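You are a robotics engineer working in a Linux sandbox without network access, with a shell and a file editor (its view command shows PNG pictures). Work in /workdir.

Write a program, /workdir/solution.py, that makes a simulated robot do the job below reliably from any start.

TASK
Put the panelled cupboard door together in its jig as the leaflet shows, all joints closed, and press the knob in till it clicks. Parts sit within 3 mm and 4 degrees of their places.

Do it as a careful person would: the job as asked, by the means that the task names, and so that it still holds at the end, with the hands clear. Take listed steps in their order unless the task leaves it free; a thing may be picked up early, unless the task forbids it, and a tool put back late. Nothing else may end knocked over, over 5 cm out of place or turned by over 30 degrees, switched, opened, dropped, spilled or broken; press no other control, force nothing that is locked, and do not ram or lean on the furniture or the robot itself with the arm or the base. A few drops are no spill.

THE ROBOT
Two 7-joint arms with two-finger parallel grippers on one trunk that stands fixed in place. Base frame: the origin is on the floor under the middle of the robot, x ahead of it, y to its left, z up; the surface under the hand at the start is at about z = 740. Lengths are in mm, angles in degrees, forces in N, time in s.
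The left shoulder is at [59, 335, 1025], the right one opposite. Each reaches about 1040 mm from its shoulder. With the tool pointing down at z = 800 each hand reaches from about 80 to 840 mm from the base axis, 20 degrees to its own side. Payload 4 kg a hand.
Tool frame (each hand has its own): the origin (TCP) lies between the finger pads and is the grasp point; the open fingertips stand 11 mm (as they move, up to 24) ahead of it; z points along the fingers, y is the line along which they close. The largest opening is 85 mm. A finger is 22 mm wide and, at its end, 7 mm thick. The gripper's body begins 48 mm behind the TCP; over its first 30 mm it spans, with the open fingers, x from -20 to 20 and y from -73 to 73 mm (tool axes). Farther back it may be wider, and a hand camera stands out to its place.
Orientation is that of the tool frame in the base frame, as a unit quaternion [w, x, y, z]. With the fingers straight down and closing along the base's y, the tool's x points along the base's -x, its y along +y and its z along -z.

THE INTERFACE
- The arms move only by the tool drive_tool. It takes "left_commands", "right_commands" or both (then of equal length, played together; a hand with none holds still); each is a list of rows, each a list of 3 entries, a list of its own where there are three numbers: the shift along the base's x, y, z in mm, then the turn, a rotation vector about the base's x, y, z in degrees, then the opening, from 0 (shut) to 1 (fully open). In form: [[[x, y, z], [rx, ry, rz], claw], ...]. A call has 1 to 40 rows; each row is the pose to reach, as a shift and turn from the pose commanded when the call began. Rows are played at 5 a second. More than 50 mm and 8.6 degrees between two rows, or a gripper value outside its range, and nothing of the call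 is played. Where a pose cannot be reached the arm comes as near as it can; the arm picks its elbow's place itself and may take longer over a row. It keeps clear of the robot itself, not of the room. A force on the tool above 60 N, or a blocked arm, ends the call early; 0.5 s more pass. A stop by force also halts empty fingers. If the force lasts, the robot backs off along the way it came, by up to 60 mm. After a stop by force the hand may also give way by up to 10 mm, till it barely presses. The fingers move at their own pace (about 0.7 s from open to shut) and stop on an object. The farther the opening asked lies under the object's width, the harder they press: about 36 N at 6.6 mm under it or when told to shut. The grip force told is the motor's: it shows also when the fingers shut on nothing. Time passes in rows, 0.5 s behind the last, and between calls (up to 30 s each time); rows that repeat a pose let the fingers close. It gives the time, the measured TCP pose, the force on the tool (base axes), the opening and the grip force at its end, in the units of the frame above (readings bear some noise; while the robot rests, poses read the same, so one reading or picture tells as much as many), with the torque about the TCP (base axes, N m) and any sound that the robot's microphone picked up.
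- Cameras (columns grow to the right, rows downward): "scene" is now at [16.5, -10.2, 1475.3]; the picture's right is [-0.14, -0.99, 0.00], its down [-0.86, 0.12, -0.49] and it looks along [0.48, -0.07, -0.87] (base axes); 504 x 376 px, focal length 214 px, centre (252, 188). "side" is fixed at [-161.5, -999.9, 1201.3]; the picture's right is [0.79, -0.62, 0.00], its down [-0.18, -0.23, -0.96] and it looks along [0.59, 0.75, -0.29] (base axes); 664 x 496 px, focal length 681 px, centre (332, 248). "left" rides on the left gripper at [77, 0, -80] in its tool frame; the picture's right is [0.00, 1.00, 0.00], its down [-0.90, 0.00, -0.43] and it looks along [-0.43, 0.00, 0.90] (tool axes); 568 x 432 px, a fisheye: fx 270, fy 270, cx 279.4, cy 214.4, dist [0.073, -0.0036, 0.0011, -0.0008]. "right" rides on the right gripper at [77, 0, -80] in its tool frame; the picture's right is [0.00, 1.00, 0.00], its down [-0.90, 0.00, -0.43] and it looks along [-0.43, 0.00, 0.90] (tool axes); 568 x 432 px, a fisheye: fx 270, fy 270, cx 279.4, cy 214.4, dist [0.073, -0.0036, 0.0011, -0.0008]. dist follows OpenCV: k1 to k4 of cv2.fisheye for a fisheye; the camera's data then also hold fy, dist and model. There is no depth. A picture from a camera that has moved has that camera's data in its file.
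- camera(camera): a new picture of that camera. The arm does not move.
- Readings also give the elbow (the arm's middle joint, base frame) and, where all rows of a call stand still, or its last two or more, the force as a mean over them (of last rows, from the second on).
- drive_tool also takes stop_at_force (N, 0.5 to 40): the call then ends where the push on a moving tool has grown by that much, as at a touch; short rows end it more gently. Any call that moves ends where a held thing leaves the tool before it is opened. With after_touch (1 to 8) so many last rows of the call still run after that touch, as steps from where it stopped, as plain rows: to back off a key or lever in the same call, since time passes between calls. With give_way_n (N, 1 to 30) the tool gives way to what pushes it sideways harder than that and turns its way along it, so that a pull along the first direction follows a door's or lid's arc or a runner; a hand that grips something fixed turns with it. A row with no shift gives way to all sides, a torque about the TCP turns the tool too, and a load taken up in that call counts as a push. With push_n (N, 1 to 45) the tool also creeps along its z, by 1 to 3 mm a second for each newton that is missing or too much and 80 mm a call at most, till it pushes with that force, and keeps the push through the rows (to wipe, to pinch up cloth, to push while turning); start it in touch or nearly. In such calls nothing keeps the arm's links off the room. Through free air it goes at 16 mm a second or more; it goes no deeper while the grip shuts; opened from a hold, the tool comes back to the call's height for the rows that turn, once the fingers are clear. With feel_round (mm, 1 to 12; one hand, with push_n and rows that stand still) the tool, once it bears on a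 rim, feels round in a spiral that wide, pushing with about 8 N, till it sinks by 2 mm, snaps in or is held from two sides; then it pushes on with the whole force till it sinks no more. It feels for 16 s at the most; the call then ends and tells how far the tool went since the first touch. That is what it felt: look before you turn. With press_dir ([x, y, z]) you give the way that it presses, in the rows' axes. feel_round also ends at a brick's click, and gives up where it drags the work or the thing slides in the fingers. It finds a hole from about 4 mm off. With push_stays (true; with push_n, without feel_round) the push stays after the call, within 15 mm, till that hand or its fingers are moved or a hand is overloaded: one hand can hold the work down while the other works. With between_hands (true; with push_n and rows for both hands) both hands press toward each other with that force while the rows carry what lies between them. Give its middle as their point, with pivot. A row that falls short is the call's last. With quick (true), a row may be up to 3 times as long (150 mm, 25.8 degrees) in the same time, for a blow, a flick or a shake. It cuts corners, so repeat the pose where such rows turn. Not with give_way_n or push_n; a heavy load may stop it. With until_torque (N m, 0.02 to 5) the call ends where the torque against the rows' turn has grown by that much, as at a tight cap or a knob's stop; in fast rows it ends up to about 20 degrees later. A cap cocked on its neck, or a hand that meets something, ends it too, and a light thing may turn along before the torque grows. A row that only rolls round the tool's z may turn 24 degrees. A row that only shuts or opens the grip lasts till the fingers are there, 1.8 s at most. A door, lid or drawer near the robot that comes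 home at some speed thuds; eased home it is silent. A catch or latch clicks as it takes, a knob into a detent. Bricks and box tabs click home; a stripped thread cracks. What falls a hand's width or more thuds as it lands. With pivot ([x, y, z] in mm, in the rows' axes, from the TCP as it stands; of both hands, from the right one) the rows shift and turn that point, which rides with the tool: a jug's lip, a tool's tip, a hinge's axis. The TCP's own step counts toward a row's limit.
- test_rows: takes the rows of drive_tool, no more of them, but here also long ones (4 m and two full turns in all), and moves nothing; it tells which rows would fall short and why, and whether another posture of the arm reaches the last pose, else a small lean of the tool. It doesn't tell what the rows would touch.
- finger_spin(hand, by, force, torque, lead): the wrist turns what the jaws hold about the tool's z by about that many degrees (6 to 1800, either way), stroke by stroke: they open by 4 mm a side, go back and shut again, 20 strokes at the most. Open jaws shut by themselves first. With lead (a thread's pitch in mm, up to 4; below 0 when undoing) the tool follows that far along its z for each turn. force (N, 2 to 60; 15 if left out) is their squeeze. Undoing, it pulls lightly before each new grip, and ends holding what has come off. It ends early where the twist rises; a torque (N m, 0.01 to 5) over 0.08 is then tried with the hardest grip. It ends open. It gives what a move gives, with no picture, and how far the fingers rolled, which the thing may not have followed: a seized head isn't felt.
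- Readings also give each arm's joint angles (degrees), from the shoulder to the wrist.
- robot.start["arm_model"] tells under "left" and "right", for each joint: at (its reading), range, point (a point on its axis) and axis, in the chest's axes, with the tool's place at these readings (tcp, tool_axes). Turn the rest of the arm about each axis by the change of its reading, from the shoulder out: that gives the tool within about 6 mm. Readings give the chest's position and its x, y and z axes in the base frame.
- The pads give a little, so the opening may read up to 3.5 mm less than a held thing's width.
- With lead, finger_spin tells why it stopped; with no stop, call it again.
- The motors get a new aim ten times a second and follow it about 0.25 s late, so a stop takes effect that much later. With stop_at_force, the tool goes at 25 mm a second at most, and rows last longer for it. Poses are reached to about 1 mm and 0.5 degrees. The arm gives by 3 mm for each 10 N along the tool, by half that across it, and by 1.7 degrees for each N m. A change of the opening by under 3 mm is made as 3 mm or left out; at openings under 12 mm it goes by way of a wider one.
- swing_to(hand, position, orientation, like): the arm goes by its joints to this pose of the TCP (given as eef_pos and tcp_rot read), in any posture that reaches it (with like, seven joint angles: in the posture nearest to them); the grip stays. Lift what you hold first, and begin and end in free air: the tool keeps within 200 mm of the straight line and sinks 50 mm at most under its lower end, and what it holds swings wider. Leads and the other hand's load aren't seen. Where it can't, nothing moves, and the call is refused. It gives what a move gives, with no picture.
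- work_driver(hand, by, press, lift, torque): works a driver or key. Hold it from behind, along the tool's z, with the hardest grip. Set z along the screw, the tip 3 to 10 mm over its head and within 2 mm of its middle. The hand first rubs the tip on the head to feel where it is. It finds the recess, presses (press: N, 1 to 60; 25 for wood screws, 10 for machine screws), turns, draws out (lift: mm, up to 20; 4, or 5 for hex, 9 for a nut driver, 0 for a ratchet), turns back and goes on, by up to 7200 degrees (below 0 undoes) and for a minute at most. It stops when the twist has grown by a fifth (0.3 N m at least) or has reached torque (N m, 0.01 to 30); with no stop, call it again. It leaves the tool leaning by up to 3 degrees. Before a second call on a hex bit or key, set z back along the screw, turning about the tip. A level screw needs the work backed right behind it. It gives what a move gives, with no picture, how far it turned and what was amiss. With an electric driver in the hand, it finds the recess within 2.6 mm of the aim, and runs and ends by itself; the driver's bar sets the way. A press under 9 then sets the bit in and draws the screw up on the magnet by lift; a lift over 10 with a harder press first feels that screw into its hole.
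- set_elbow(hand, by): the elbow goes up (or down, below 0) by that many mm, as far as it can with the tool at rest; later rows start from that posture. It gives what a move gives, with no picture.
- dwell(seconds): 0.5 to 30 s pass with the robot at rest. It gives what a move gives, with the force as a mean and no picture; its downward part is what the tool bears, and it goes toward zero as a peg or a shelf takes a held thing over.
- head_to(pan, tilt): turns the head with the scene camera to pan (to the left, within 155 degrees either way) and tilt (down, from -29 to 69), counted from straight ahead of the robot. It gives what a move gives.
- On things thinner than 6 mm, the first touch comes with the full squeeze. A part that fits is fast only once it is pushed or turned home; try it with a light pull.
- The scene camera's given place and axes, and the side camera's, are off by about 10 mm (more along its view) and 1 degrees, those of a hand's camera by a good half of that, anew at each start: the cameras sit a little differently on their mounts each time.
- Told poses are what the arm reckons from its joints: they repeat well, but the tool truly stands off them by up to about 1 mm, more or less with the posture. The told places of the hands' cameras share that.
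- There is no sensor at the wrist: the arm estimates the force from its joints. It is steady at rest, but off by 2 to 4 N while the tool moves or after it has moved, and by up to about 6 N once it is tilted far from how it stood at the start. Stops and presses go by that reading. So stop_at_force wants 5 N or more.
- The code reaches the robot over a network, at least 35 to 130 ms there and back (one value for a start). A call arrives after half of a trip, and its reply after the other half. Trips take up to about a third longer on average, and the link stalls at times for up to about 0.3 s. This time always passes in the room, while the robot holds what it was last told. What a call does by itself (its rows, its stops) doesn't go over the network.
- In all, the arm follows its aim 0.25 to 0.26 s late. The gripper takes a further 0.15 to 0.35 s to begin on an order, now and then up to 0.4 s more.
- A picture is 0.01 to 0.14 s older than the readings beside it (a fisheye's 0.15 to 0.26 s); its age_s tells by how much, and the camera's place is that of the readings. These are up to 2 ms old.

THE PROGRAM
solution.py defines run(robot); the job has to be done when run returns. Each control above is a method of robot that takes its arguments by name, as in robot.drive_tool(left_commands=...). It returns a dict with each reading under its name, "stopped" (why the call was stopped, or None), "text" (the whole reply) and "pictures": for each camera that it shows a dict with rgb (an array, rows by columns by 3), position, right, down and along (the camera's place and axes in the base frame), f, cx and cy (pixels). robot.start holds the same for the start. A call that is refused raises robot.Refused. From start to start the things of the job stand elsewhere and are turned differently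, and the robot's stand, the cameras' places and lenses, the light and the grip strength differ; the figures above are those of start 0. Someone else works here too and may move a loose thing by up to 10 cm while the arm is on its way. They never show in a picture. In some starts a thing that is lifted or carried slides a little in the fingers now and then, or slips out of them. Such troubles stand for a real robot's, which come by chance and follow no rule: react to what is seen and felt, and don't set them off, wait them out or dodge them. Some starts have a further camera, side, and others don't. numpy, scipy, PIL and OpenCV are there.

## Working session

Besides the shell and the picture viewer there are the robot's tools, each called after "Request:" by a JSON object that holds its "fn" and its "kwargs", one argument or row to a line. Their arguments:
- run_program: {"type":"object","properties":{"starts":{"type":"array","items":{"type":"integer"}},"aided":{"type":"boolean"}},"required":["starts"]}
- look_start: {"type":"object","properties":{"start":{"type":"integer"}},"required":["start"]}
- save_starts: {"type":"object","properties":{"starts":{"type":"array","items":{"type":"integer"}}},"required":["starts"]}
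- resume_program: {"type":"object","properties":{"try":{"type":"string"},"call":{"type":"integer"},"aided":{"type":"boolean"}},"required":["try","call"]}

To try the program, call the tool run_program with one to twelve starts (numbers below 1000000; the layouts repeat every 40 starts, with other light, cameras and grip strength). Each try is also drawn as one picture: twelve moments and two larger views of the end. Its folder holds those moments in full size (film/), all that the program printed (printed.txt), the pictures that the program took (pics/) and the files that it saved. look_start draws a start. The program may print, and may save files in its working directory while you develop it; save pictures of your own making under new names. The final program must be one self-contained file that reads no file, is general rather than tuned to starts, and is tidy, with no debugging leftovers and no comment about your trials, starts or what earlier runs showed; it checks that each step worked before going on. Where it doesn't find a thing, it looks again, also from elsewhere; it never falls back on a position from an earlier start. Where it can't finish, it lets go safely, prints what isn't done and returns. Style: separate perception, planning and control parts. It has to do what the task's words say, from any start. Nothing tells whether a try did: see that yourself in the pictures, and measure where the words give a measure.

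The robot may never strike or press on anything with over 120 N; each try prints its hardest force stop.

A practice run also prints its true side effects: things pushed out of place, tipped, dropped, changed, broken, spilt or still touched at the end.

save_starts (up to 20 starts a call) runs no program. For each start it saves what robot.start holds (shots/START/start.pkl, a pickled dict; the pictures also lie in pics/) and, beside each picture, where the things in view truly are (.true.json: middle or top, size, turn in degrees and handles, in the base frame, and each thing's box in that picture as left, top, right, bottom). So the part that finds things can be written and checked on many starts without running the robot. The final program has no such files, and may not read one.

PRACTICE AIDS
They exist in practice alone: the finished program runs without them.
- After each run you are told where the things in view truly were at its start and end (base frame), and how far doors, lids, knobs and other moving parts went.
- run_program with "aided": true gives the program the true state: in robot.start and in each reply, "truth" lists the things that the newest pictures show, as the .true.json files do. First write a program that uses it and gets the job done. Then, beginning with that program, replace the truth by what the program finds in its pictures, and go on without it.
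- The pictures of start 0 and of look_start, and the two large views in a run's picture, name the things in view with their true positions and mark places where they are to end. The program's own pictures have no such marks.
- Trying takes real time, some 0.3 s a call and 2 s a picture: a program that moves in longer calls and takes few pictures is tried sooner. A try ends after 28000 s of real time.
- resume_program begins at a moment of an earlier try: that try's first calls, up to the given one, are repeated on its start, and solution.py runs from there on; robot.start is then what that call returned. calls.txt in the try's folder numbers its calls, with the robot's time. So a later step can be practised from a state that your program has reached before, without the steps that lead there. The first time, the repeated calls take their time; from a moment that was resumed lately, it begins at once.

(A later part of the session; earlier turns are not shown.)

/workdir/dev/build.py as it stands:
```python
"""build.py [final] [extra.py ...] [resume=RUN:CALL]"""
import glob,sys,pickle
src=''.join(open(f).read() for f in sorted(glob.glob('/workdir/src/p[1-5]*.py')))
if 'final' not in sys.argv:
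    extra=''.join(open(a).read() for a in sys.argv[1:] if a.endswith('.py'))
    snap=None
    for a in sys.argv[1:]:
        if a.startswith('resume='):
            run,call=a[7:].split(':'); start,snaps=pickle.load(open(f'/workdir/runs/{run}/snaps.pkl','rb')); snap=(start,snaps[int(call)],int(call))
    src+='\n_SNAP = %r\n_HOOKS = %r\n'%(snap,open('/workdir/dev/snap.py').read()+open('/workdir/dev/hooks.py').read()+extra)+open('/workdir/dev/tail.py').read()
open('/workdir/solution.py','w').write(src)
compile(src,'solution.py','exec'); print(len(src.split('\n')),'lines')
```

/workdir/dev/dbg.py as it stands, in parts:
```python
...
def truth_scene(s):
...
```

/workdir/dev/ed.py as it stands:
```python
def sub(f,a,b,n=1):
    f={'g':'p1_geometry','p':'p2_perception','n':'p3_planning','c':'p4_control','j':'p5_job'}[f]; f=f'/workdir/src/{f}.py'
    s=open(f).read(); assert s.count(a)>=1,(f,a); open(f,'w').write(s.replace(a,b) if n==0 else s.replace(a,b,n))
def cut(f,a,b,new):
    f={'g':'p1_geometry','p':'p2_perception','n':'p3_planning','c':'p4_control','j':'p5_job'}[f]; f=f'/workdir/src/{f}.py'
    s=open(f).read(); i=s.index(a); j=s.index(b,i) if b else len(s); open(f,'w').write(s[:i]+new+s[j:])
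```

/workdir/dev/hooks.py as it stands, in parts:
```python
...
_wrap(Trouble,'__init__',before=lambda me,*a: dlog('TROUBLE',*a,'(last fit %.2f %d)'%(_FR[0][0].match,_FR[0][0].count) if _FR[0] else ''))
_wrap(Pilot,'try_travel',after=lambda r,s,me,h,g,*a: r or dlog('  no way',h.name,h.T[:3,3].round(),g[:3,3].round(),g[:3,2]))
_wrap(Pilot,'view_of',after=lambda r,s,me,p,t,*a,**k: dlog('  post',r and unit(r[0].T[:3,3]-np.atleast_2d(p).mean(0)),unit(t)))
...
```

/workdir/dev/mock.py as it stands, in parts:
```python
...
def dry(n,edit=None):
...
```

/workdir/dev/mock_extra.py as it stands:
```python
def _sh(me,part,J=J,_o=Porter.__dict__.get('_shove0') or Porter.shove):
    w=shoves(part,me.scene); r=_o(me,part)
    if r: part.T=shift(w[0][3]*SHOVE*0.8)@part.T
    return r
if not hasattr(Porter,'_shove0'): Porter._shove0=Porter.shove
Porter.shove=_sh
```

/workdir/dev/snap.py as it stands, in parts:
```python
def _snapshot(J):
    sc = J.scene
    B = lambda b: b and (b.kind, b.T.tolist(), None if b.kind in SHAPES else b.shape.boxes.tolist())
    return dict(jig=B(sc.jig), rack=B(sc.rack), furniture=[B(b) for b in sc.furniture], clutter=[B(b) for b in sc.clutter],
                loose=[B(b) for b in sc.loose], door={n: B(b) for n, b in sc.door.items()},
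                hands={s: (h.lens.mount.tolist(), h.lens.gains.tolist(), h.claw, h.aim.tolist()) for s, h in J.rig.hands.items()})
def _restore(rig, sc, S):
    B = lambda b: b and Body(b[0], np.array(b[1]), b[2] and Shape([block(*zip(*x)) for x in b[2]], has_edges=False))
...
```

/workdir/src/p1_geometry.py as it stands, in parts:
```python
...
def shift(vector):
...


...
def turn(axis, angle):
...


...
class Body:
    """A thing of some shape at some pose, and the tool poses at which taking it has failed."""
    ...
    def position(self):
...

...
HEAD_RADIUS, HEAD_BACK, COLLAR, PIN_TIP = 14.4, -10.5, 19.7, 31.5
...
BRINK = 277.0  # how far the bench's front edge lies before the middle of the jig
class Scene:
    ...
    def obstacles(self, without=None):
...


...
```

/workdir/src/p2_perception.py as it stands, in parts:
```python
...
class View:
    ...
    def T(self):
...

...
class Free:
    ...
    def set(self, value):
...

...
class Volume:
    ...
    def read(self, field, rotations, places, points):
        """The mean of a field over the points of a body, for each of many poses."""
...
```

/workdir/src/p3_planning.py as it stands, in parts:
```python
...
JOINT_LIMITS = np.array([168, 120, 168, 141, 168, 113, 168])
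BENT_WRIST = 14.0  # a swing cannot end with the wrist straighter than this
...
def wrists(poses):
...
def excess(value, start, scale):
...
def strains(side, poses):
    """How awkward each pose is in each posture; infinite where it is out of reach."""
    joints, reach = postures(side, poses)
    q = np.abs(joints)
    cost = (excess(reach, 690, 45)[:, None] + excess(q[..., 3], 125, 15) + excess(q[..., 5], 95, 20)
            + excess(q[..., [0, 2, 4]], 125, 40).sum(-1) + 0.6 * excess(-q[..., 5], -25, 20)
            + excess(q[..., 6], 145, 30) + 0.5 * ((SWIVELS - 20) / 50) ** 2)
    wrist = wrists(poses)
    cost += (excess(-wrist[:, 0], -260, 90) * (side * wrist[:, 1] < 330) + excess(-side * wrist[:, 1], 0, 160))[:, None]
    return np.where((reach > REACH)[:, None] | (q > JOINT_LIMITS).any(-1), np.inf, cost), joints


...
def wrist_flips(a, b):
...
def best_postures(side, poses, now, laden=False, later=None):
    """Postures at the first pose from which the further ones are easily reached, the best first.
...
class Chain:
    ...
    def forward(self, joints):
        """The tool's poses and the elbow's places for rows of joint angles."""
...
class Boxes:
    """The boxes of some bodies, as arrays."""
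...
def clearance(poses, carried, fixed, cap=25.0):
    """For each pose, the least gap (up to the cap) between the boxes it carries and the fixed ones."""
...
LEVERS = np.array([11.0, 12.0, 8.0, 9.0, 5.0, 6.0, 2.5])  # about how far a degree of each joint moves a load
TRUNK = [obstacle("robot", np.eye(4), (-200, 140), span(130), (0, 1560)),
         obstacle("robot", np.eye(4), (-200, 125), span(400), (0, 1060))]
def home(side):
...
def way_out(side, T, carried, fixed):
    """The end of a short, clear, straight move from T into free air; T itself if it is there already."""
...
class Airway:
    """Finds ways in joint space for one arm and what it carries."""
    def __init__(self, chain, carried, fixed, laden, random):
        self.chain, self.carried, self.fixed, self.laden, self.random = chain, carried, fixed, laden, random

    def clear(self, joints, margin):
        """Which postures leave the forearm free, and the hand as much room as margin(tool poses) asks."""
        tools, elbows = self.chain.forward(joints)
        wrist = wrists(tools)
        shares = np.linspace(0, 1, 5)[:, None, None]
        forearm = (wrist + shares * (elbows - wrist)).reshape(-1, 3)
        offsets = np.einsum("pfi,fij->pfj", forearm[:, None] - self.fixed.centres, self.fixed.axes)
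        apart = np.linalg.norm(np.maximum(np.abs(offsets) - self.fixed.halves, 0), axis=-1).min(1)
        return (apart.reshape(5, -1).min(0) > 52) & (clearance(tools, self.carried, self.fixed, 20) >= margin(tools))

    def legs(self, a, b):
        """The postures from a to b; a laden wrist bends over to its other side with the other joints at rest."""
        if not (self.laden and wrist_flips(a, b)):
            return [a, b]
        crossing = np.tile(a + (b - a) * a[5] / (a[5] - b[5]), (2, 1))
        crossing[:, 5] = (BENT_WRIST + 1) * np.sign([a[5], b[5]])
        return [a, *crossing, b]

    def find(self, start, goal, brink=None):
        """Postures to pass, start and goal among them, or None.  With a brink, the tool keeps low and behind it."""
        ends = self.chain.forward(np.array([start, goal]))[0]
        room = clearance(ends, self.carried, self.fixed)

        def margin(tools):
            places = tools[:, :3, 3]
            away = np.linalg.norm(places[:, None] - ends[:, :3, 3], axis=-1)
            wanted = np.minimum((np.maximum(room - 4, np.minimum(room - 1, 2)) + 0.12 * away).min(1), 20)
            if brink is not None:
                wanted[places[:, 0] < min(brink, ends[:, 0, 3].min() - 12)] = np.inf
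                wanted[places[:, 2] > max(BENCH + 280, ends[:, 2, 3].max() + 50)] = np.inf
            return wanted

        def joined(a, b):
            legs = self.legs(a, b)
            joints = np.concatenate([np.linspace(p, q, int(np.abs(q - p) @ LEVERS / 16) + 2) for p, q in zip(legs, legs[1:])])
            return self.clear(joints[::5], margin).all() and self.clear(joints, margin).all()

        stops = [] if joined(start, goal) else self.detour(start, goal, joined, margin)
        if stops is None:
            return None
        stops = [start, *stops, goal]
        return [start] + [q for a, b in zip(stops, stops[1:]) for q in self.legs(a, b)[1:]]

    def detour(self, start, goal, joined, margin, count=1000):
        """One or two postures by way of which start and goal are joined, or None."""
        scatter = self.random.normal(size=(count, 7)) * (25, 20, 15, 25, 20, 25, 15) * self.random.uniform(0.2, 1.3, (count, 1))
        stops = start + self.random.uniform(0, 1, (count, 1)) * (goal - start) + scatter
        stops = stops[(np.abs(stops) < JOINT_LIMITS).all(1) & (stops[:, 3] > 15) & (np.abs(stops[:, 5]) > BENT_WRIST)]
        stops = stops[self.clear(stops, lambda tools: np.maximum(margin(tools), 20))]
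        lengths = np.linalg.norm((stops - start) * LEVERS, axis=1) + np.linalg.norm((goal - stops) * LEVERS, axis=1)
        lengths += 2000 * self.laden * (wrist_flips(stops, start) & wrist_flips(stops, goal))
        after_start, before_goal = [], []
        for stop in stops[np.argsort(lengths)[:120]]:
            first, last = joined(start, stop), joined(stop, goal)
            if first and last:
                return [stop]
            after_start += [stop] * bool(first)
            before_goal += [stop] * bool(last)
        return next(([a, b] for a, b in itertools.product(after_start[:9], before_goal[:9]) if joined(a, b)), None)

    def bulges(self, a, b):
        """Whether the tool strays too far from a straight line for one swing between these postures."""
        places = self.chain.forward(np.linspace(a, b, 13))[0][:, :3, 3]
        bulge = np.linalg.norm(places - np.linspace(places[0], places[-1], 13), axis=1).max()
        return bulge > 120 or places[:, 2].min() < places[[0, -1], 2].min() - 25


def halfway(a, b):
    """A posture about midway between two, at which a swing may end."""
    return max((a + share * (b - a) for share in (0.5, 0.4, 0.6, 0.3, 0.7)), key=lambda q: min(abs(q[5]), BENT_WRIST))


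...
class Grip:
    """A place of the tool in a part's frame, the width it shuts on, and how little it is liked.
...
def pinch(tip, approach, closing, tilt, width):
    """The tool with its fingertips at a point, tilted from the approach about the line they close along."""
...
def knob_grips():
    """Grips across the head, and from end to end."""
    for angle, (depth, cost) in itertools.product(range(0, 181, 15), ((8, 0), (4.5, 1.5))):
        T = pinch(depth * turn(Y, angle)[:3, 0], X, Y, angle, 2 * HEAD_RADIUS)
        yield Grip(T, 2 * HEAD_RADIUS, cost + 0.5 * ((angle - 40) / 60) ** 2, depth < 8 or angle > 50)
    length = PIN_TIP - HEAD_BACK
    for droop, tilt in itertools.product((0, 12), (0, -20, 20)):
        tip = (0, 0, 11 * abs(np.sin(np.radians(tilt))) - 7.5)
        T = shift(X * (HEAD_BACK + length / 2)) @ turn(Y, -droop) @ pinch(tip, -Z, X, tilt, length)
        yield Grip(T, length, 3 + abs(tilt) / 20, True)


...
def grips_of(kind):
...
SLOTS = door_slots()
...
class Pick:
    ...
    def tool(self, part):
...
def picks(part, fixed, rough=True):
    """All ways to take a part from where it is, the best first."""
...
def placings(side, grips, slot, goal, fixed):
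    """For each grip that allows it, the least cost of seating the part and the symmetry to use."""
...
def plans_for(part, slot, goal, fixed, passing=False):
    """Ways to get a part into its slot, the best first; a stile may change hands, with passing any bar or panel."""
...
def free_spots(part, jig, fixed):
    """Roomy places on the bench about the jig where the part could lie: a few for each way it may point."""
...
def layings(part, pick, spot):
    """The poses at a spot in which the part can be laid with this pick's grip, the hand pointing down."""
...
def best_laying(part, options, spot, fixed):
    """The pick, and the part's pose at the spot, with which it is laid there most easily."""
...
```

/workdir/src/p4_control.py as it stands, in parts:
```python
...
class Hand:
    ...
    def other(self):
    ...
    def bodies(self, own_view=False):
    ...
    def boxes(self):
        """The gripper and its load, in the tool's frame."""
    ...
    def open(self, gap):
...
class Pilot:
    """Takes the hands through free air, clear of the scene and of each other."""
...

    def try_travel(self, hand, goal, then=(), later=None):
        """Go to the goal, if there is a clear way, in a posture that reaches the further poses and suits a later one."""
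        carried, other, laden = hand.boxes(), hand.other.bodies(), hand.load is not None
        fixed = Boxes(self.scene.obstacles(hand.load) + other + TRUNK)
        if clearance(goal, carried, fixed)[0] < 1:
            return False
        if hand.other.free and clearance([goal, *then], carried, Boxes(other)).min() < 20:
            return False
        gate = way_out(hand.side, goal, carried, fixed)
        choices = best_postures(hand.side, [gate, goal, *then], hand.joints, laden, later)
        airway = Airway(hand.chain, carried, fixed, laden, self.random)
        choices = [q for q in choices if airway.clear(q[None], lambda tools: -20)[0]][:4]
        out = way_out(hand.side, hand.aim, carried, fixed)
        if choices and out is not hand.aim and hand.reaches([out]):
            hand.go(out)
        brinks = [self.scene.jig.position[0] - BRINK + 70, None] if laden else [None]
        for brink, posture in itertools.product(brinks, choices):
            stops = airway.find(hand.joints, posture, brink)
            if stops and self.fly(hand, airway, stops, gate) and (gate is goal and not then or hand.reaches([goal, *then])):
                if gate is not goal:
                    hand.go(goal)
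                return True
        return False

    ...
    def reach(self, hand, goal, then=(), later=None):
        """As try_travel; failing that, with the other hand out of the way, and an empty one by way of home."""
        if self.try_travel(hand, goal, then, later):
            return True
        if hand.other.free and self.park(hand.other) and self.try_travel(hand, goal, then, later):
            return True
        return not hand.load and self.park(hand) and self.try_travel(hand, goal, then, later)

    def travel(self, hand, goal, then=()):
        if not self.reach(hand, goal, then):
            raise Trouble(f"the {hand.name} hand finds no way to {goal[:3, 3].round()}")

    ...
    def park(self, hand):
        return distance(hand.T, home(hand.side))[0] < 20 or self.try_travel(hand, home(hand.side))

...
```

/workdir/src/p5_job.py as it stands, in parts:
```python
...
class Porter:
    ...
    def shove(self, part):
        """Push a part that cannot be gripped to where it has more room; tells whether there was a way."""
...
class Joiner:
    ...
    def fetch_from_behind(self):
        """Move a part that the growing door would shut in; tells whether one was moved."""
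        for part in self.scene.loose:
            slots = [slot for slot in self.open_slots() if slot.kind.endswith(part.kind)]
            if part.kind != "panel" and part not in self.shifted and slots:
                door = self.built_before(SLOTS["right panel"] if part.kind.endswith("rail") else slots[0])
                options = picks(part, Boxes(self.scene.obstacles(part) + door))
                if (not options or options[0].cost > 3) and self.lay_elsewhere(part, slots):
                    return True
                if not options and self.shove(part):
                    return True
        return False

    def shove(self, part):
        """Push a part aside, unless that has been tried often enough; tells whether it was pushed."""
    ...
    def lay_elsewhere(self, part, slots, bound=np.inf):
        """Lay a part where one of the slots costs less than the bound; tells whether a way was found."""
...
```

```bash
cd /workdir && cat > /tmp/d.py <<'E'
exec(open('/workdir/dev/mock.py').read().split("if __name__")[0])
_o=Pilot.try_travel
last={}
def tt(me,h,g,then=(),later=None):
    r=_o(me,h,g,then,later)
    if not r: last.update(P=me,H=h,G=g,then=then,later=later)
    return r
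Pilot.try_travel=tt
for n in eval(sys.argv[1]):
    dry(n); P,H,G=last['P'],last['H'],last['G']
    print([l for l in _LOG if 'TAKE' in l][-1]); print(' hand',H.name,H.T[:3,3],H.T[:3,2],H.T[:3,0],H.joints,'goal',G[:3,3],G[:3,2],G[:3,0])
    obs=P.scene.obstacles(H.load)+H.other.bodies()+TRUNK; fixed=Boxes(obs)
    for nm,T in(('now',H.T),('goal',G)): print(' ',nm,sorted((round(float(clearance(T,H.boxes(),Boxes([b]),60)[0])),b.kind) for b in obs)[:3])
    gate=way_out(H.side,G,H.boxes(),fixed); ch=best_postures(H.side,[gate,G,*last['then']],H.joints,H.load is not None,last['later'])
    aw=Airway(H.chain,H.boxes(),fixed,H.load is not None,P.random)
    print('  choices',len(ch),[(q.round(),bool(aw.clear(q[None],lambda t:-20)[0])) for q in ch[:3]],'start clear',aw.clear(H.joints[None],lambda t:-20), 'elbow',H.elbow,'wrist',wrists(H.T))
E
python /tmp/d.py "[24]" > /tmp/a.txt & python /tmp/d.py "[11,28]" | cut -c1-330; wait; cut -c1-330 /tmp/a.txt
```

```text
11 clock 406 swings 60 cpu 41 lays ['knob'] hand 2 noway 8 nopost 0 costs ['2.5', '0.6', '0.6', '1.0', '0.0', '0.0', '2.5'] ['TROUBLE the left hand finds no way to [428.   5. 803.] '] FAIL the left hand finds no way to [428.   5. 803.]
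[208] TAKE knob [631.37  13.08 753.54] 1 cost 2.2 toolz [-0.28 -0.18 -0.94] w 29 open 45 rough
 hand left [643.78 105.82 914.19] [-0.28 -0.18 -0.94] [ 0.53 -0.85  0.  ] [ 10.29  64.75 -21.46  26.58   3.78 102.01  36.54] goal [428.     5.34 803.3 ] [-0.   -0.02 -1.  ] [-0.   -1.    0.02]
  now [(23, 'drilled stile'), (37, 'panel'), (38, 'end rail')]
  goal [(27, 'bench'), (60, 'clutter'), (60, 'clutter')]
  choices 13 [(array([ 23.,  42., -30.,  95.,  25.,  49.,  27.]), True), (array([36., 39., -8., 95.,  6., 46., 44.]), True), (array([ 13.,  48., -49.,  95.,  41.,  56.,  14.]), True)] start clear [ True] elbow [ 434.47  267.93 1206.47] wrist [ 730.43  160.92 1206.05]
28 clock 105 swings 15 cpu 21 lays ['middle rail'] hand 1 noway 3 nopost 0 costs ['2.0'] ['TROUBLE the right hand finds no way to [480.  15. 798.] '] FAIL the right hand finds no way to [480.  15. 798.]
[ 43] TAKE middle rail [ 756.72 -134.79  750.  ] -1 cost 4.1 toolz [ 0.21  0.8  -0.57] w 37 open 46 rough
 hand right [ 736.22 -196.49  802.17] [ 0.21  0.8  -0.57] [0.3  0.5  0.81] [-19.61  68.94 -21.44  64.61 -45.14  54.78 107.06] goal [479.84  15.01 798.17] [-0.08  0.82 -0.57] [0.11 0.57 0.81]
  now [(5, 'shelf'), (8, 'panel'), (33, 'bench')]
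  goal [(14, 'plain stile'), (21, 'end rail'), (23, 'jig')]
  choices 18 [(array([ -4.,  54., -25., 105., -67.,  39., 135.]), True), (array([-14.,  60., -41., 105., -49.,  28., 122.]), True), (array([  8.,  52.,  -6., 105., -77.,  52., 141.]), True)] start clear [ True] elbow [ 427.27 -466.87 1178.13] wrist [ 672.74 -443.1   977.91]
24 clock 218 swings 34 cpu 80 lays [] hand 1 noway 14 nopost 0 costs ['2.5', '0.1', '0.5', '1.7', '0.0'] ['TROUBLE no hand gets to the panel '] FAIL no hand gets to the panel
[118] TAKE panel [ 563.  -265.   808.5] -1 cost 0.0 toolz [ 0.  0. -1.] w 14 open 30 
 hand right [ 497.38 -122.    870.4 ] [ 1.  0. -0.] [-0.  0. -1.] [ 66.75  74.17   8.82 135.98 116.36  95.82 -30.54] goal [ 400. -480. 1050.] [ 0.  0. -1.] [-0.71  0.71  0.  ]
  now [(7, 'robot'), (22, 'bench'), (22, 'robot')]
  goal [(60, 'bench'), (60, 'clutter'), (60, 'clutter')]
  choices 14 [(array([-73.,  16., -64.,  96.,  15.,  77., 141.]), True), (array([-80.,  25., -83.,  96.,  25.,  82., 129.]), True), (array([-42.,  10., -23.,  96.,   4.,  75., 154.]), True)] start clear [False] elbow [ 224.96   40.11 1138.75] wrist [ 187.98 -122.    870.4 ]
```

```bash
cd /workdir && cat > /tmp/e.py <<'E'
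exec(open('/workdir/dev/ed.py').read())
sub('n',"excess(-wrist[:, 0], -260, 90) * (side * wrist[:, 1] < 330)","excess(-wrist[:, 0], -260, 45) * (side * wrist[:, 1] < 330)")
cut('n','    def clear(self, joints, margin):','    def legs(','''    def forearm_room(self, tools, elbows):
        wrist = wrists(tools)
        forearm = (wrist + np.linspace(0, 1, 5)[:, None, None] * (elbows - wrist)).reshape(-1, 3)
        offsets = np.einsum("pfi,fij->pfj", forearm[:, None] - self.fixed.centres, self.fixed.axes)
        return np.linalg.norm(np.maximum(np.abs(offsets) - self.fixed.halves, 0), axis=-1).min(1).reshape(5, -1).min(0)

    def clear(self, joints, margin):
        """Which postures leave the forearm free, and the hand as much room as margin(tool poses) asks."""
        tools, elbows = self.chain.forward(joints)
        return (self.forearm_room(tools, elbows) > self.girth) & (clearance(tools, self.carried, self.fixed, 20) >= margin(tools))

''')
sub('n','''        self.chain, self.carried, self.fixed, self.laden, self.random = chain, carried, fixed, laden, random
''','''        self.chain, self.carried, self.fixed, self.laden, self.random = chain, carried, fixed, laden, random
        self.girth = 52.0
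''')
sub('n','''        room = clearance(ends, self.carried, self.fixed)
''','''        room = clearance(ends, self.carried, self.fixed)
        self.girth = min(self.girth, self.forearm_room(*self.chain.forward(start[None]))[0] - 3)
''')
cut('n','    def detour(','    def bulges(','''    def scattered(self, centres, margin):
        """Clear postures about the given ones at which a swing may end."""
        scatter = self.random.normal(size=centres.shape) * (25, 20, 15, 25, 20, 25, 15)
        stops = centres + scatter * self.random.uniform(0.15, 1.3, (len(centres), 1))
        stops = stops[(np.abs(stops) < JOINT_LIMITS).all(1) & (stops[:, 3] > 15) & (np.abs(stops[:, 5]) > BENT_WRIST)]
        return stops[self.clear(stops, margin)] if len(stops) else stops

    def detour(self, start, goal, joined, margin, rounds):
        """Postures by way of which start and goal are joined, or None: one if that will do, else trees grow from both."""
        stops = self.scattered(np.linspace(start, goal, 1000), lambda tools: np.maximum(margin(tools), 20))
        lengths = np.linalg.norm((stops - start) * LEVERS, axis=1) + np.linalg.norm((goal - stops) * LEVERS, axis=1)
        lengths += 2000 * self.laden * (wrist_flips(stops, start) & wrist_flips(stops, goal))
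        trees = [[start]], [[goal]]
        for stop in stops[np.argsort(lengths)[:90]]:
            links = [joined(end, stop) for end in (start, goal)]
            if all(links):
                return [stop]
            for tree in itertools.compress(trees, links):
                tree.append(tree[0] + [stop])

        def gap(a, b):
            return np.linalg.norm((a - b) * LEVERS)

        for _ in range(rounds):
            small, large = sorted(trees, key=len)
            branch = small[self.random.integers(len(small))]
            for stop in self.scattered(np.tile(branch[-1], (12, 1)), margin)[:3]:
                if joined(branch[-1], stop):
                    small.append(branch + [stop])
                    for other in sorted(large, key=lambda other: gap(other[-1], stop))[:2]:
                        if joined(stop, other[-1]):
                            way = small[-1] + other[::-1]
                            return shortened(way if small is trees[0] else way[::-1], joined)[1:-1]
        return None

''')
sub('n','def halfway(a, b):','''def shortened(way, joined):
    """The way without the stops that it can do without."""
    if len(way) < 3:
        return way
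    farthest = next((k for k in range(len(way) - 1, 1, -1) if joined(way[0], way[k])), 1)
    return way[:1] + shortened(way[farthest:], joined)


def halfway(a, b):''')
sub('n','def find(self, start, goal, brink=None):','def find(self, start, goal, brink, rounds):')
sub('n','self.detour(start, goal, joined, margin)','self.detour(start, goal, joined, margin, rounds)')
sub('c','''        brinks = [self.scene.jig.position[0] - BRINK + 70, None] if laden else [None]
        for brink, posture in itertools.product(brinks, choices):
            stops = airway.find(hand.joints, posture, brink)
''','''        brinks = [self.scene.jig.position[0] - BRINK + 70, None] if laden else [None]
        attempts = [(posture, brink, 12) for brink in brinks for posture in choices]
        for posture, brink, rounds in attempts + [(posture, None, 150) for posture in choices[:2 * persist]]:
            stops = airway.find(hand.joints, posture, brink, rounds)
''')
sub('c','def try_travel(self, hand, goal, then=(), later=None):','def try_travel(self, hand, goal, then=(), later=None, persist=False):')
cut('c','        if self.try_travel(hand, goal, then, later):\n            return True\n        if hand.other.free','    def travel(','''        if self.try_travel(hand, goal, then, later):
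            return True
        if hand.other.free:
            self.park(hand.other)
        return (self.try_travel(hand, goal, then, later, persist=True)
                or not hand.load and self.park(hand) and self.try_travel(hand, goal, then, later))

''')
sub('c','or self.try_travel(hand, home(hand.side))','or self.try_travel(hand, home(hand.side), persist=True)')
sub('j','''                if (not options or options[0].cost > 3) and self.lay_elsewhere(part, slots):''','''                behind = part.kind == "knob" and part.position[0] > self.scene.jig.position[0] - 90
                if (behind or not options or options[0].cost > 3) and self.lay_elsewhere(part, slots):''')
sub('j','                if not options and self.shove(part):','                if (behind or not options) and self.shove(part):')
E
python /tmp/e.py; sed -i 's/after=lambda r,s,me,h,g,\*a: r or/after=lambda r,s,me,h,g,*a,**k: r or/' dev/hooks.py; python dev/build.py; timeout 500 python dev/mock.py "[24,11,28]" > /tmp/a.txt 2>&1 &
cat > /tmp/k.py <<'E'
exec(open('/workdir/dev/dbg.py').read())
sc=truth_scene(36); k=[b for b in sc.loose if b.kind=='knob'][0]
fx=Boxes(sc.obstacles(k)); o=picks(k,fx); sp=free_spots(k,sc.jig,Boxes([b for b in sc.obstacles(k) if b is not sc.bench]))
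print(k.T,sorted(set(round(float(x.tool(k)[2,2]),2) for x in o)))
print([(round(x.cost,1),x.tool(k)[2,2].round(2)) for x in o if layings(k,x,sp[0][1])][:8])
print([best_laying(k,o,s,fx)[0] for w,s in sp[:6]])
sc=truth_scene(4); p=[b for b in sc.loose if b.kind=='panel'][1]; sc.loose.remove([b for b in sc.loose if b.kind=='panel'][0])
for n in ('bottom stile','left rail','right rail','middle rail','right panel'): sc.door[n]=Body(SLOTS[n].kind,sc.jig.T@SLOTS[n].T)
sc.loose=[p]; fx=Boxes(sc.obstacles(p)); o=picks(p,fx)
print([(round(x.cost,1),x.grip.width,x.tool(p)[:3,2].round(2)) for x in o[:40:3]])
for side in (1,-1):
    e=placings(side,grips_of('panel'),SLOTS['left panel'],sc.jig.T@SLOTS['left panel'].T,fx)
    print(side,sorted(set((round(c,1),tuple((sc.jig.T@SLOTS['left panel'].T@s@g.T)[:3,2].round(2).tolist())) for g,(c,s) in e.items()))[:8])
E
python /tmp/k.py; wait; cut -c1-250 /tmp/a.txt
```

```text
2820 lines
[[  0.     0.14  -0.99 551.  ]
 [ -0.     0.99   0.14 142.  ]
 [  1.     0.     0.   750.5 ]
 [  0.     0.     0.     1.  ]] [-1.0, -0.97]
[]
[inf, inf, inf, inf, inf, inf]
[(np.float64(1.4), 14.0, array([ 0.03,  0.21, -0.98])), (np.float64(1.4), 14.0, array([ 0.03,  0.21, -0.98])), (np.float64(1.5), 14.0, array([ 0.03,  0.41, -0.91])), (np.float64(1.5), 14.0, array([ 0.07,  0.21, -0.98])), (np.float64(1.6), 14.0, array([ 0.07,  0.  , -1.  ])), (np.float64(1.6), 14.0, array([ 0.07,  0.  , -1.  ])), (np.float64(1.6), 14.0, array([ 0.06,  0.41, -0.91])), (np.float64(1.6), 14.0, array([ 0.03,  0.21, -0.98])), (np.float64(1.6), 14.0, array([ 0.03,  0.21, -0.98])), (np.float64(1.6), 14.0, array([ 0.03,  0.21, -0.98])), (np.float64(1.6), 14.0, array([ 0.03,  0.41, -0.91])), (np.float64(1.7), 14.0, array([ 0.03,  0.41, -0.91])), (np.float64(1.7), 14.0, array([ 0.07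,  0.21, -0.98])), (np.float64(1.7), 14.0, array([ 0.07,  0.21, -0.98]))]
1 [(np.float64(0.6), (-0.0, -0.59, -0.81)), (np.float64(0.7), (-0.0, -0.41, -0.91)), (np.float64(0.8), (-0.0, -0.59, -0.81)), (np.float64(0.8), (-0.0, -0.41, -0.91)), (np.float64(1.1), (-0.0, -0.59, -0.81)), (np.float64(1.2), (-0.0, -0.41, -0.91)), (np.float64(1.3), (-0.0, -0.41, -0.91))]
-1 []
24 clock 493 swings 73 cpu 25 lays ['knob'] hand 2 noway 5 nopost 0 costs ['2.5', '0.1', '0.5', '2.3', '0.0', '0.0', '2.5', '0.0'] [] 
11 clock 507 swings 77 cpu 23 lays ['knob'] hand 2 noway 4 nopost 0 costs ['2.5', '0.6', '0.8', '1.2', '0.0', '0.0', '2.5', '0.0'] [] 
28 clock 534 swings 78 cpu 32 lays ['middle rail', 'knob'] hand 2 noway 4 nopost 0 costs ['2.0', '0.0', '0.3', '1.6', '0.0', '0.0', '2.2', '0.0'] [] 
```

```bash
cd /workdir && cat > /tmp/e.py <<'E'
exec(open('/workdir/dev/ed.py').read())
cut('n','    for angle, (depth, cost) in itertools.product(range(0, 181, 15)','    length = PIN_TIP - HEAD_BACK','''    for angle, (depth, aside, cost) in itertools.product(range(0, 181, 15), ((8, 0, 0), (4.5, 0, 1.5), (4.5, -6, 2), (4.5, 6, 2))):
        T = pinch(depth * turn(Y, angle)[:3, 0], X, Y, angle, 2 * HEAD_RADIUS) @ shift(aside * X)
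        yield Grip(T, 2 * HEAD_RADIUS, cost + 0.5 * ((angle - 40) / 60) ** 2, depth < 8 or angle > 50)
''')
E
python /tmp/e.py; cat >> /tmp/k.py <<'E'
sl=SLOTS['left panel']
for pl in plans_for(p,sl,sc.jig.T@sl.T,fx,True)[:8]:
    print('%.1f'%pl.cost,pl.pick.side,pl.pick.grip.width,pl.pick.tool(p)[:3,2].round(2),pl.pick.grip.T[:3,3].round(),pl.pick.grip.T[:3,2],'|',pl.grip.T[:3,3].round(),pl.grip.T[:3,2], None if pl.meeting is None else (pl.meeting[:3,3],(pl.meeting@pl.pick.grip.T)[:3,2],(pl.meeting@pl.grip.T)[:3,2]))
E
python /tmp/k.py | cut -c1-260 | grep -v "^\[(np.float64(1.4)\|^1 \[\|^-1"
```

```text
[[  0.     0.14  -0.99 551.  ]
 [ -0.     0.99   0.14 142.  ]
 [  1.     0.     0.   750.5 ]
 [  0.     0.     0.     1.  ]] [-1.0, -0.97, -0.87, -0.71, -0.5]
[(np.float64(2.9), np.float64(-0.5)), (np.float64(2.9), np.float64(-0.5)), (np.float64(2.9), np.float64(-0.5)), (np.float64(3.3), np.float64(-0.71)), (np.float64(3.3), np.float64(-0.71)), (np.float64(3.3), np.float64(-0.71)), (np.float64(3.3), np.float64(-0.71
[inf, inf, inf, inf, inf, inf]
10.7 -1 14.0 [ 0.03  0.21 -0.98] [ 5. 42.  0.] [-0.21 -0.98 -0.  ] | [-10. -41.   0.] [0.41 0.91 0.  ] (array([568.,   0., 910.]), array([ 0.31,  0.95, -0.  ]), array([-0.1 , -0.99,  0.  ]))
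10.7 -1 14.0 [ 0.03  0.21 -0.98] [ 5. 42.  0.] [-0.21 -0.98 -0.  ] | [-10. -41.   0.] [0.41 0.91 0.  ] (array([568.,   0., 910.]), array([ 0.31,  0.95, -0.  ]), array([-0.1 , -0.99,  0.  ]))
10.7 -1 14.0 [ 0.03  0.21 -0.98] [ 5. 42.  0.] [-0.21 -0.98  0.  ] | [-10. -41.   0.] [0.41 0.91 0.  ] (array([568.,   0., 910.]), array([ 0.31,  0.95, -0.  ]), array([-0.1 , -0.99,  0.  ]))
10.7 -1 14.0 [ 0.03  0.21 -0.98] [ 5. 42.  0.] [-0.21 -0.98  0.  ] | [-10. -41.   0.] [0.41 0.91 0.  ] (array([568.,   0., 910.]), array([ 0.31,  0.95, -0.  ]), array([-0.1 , -0.99,  0.  ]))
```

```bash
cd /workdir; ls; ls dev src runs | head -100; wc -l src/*.py; cat dev/build.py
```

```text
dev
pics
runs
shots
solution.py
src
src_v1
src_v2
start0
dev:
base.py
build.py
cases.pkl
dbg.py
dims.py
ed.py
geo.py
grab.py
hooks.py
maps.py
mock.py
mock_extra.py
mont.py
replay.py
snap.py
survey0.py
tail.py

runs:
002_start1
004_start0
005_start0
006_start0
007_start0
008_start0
008_start1
008_start10
008_start13
008_start27
008_start33
009_start0
010_start0
011_start0
011_start2
011_start3
011_start5
012_start0
012_start12
012_start13
012_start40
013_start12
014_start12
015_start12
016_start40
017_start40
018_start40
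019_start40
020_start42
020_start43
020_start44
020_start46
020_start47
020_start49

src:
p1_geometry.py
p2_perception.py
p3_planning.py
p4_control.py
p5_job.py
   349 src/p1_geometry.py
   660 src/p2_perception.py
   851 src/p3_planning.py
   294 src/p4_control.py
   592 src/p5_job.py
  2746 total
"""build.py [final] [extra.py ...] [resume=RUN:CALL]"""
import glob,sys,pickle
src=''.join(open(f).read() for f in sorted(glob.glob('/workdir/src/p[1-5]*.py')))
if 'final' not in sys.argv:
    extra=''.join(open(a).read() for a in sys.argv[1:] if a.endswith('.py'))
    snap=None
    for a in sys.argv[1:]:
        if a.startswith('resume='):
            run,call=a[7:].split(':'); start,snaps=pickle.load(open(f'/workdir/runs/{run}/snaps.pkl','rb')); snap=(start,snaps[int(call)],int(call))
    src+='\n_SNAP = %r\n_HOOKS = %r\n'%(snap,open('/workdir/dev/snap.py').read()+open('/workdir/dev/hooks.py').read()+extra)+open('/workdir/dev/tail.py').read()
open('/workdir/solution.py','w').write(src)
compile(src,'solution.py','exec'); print(len(src.split('\n')),'lines')
```

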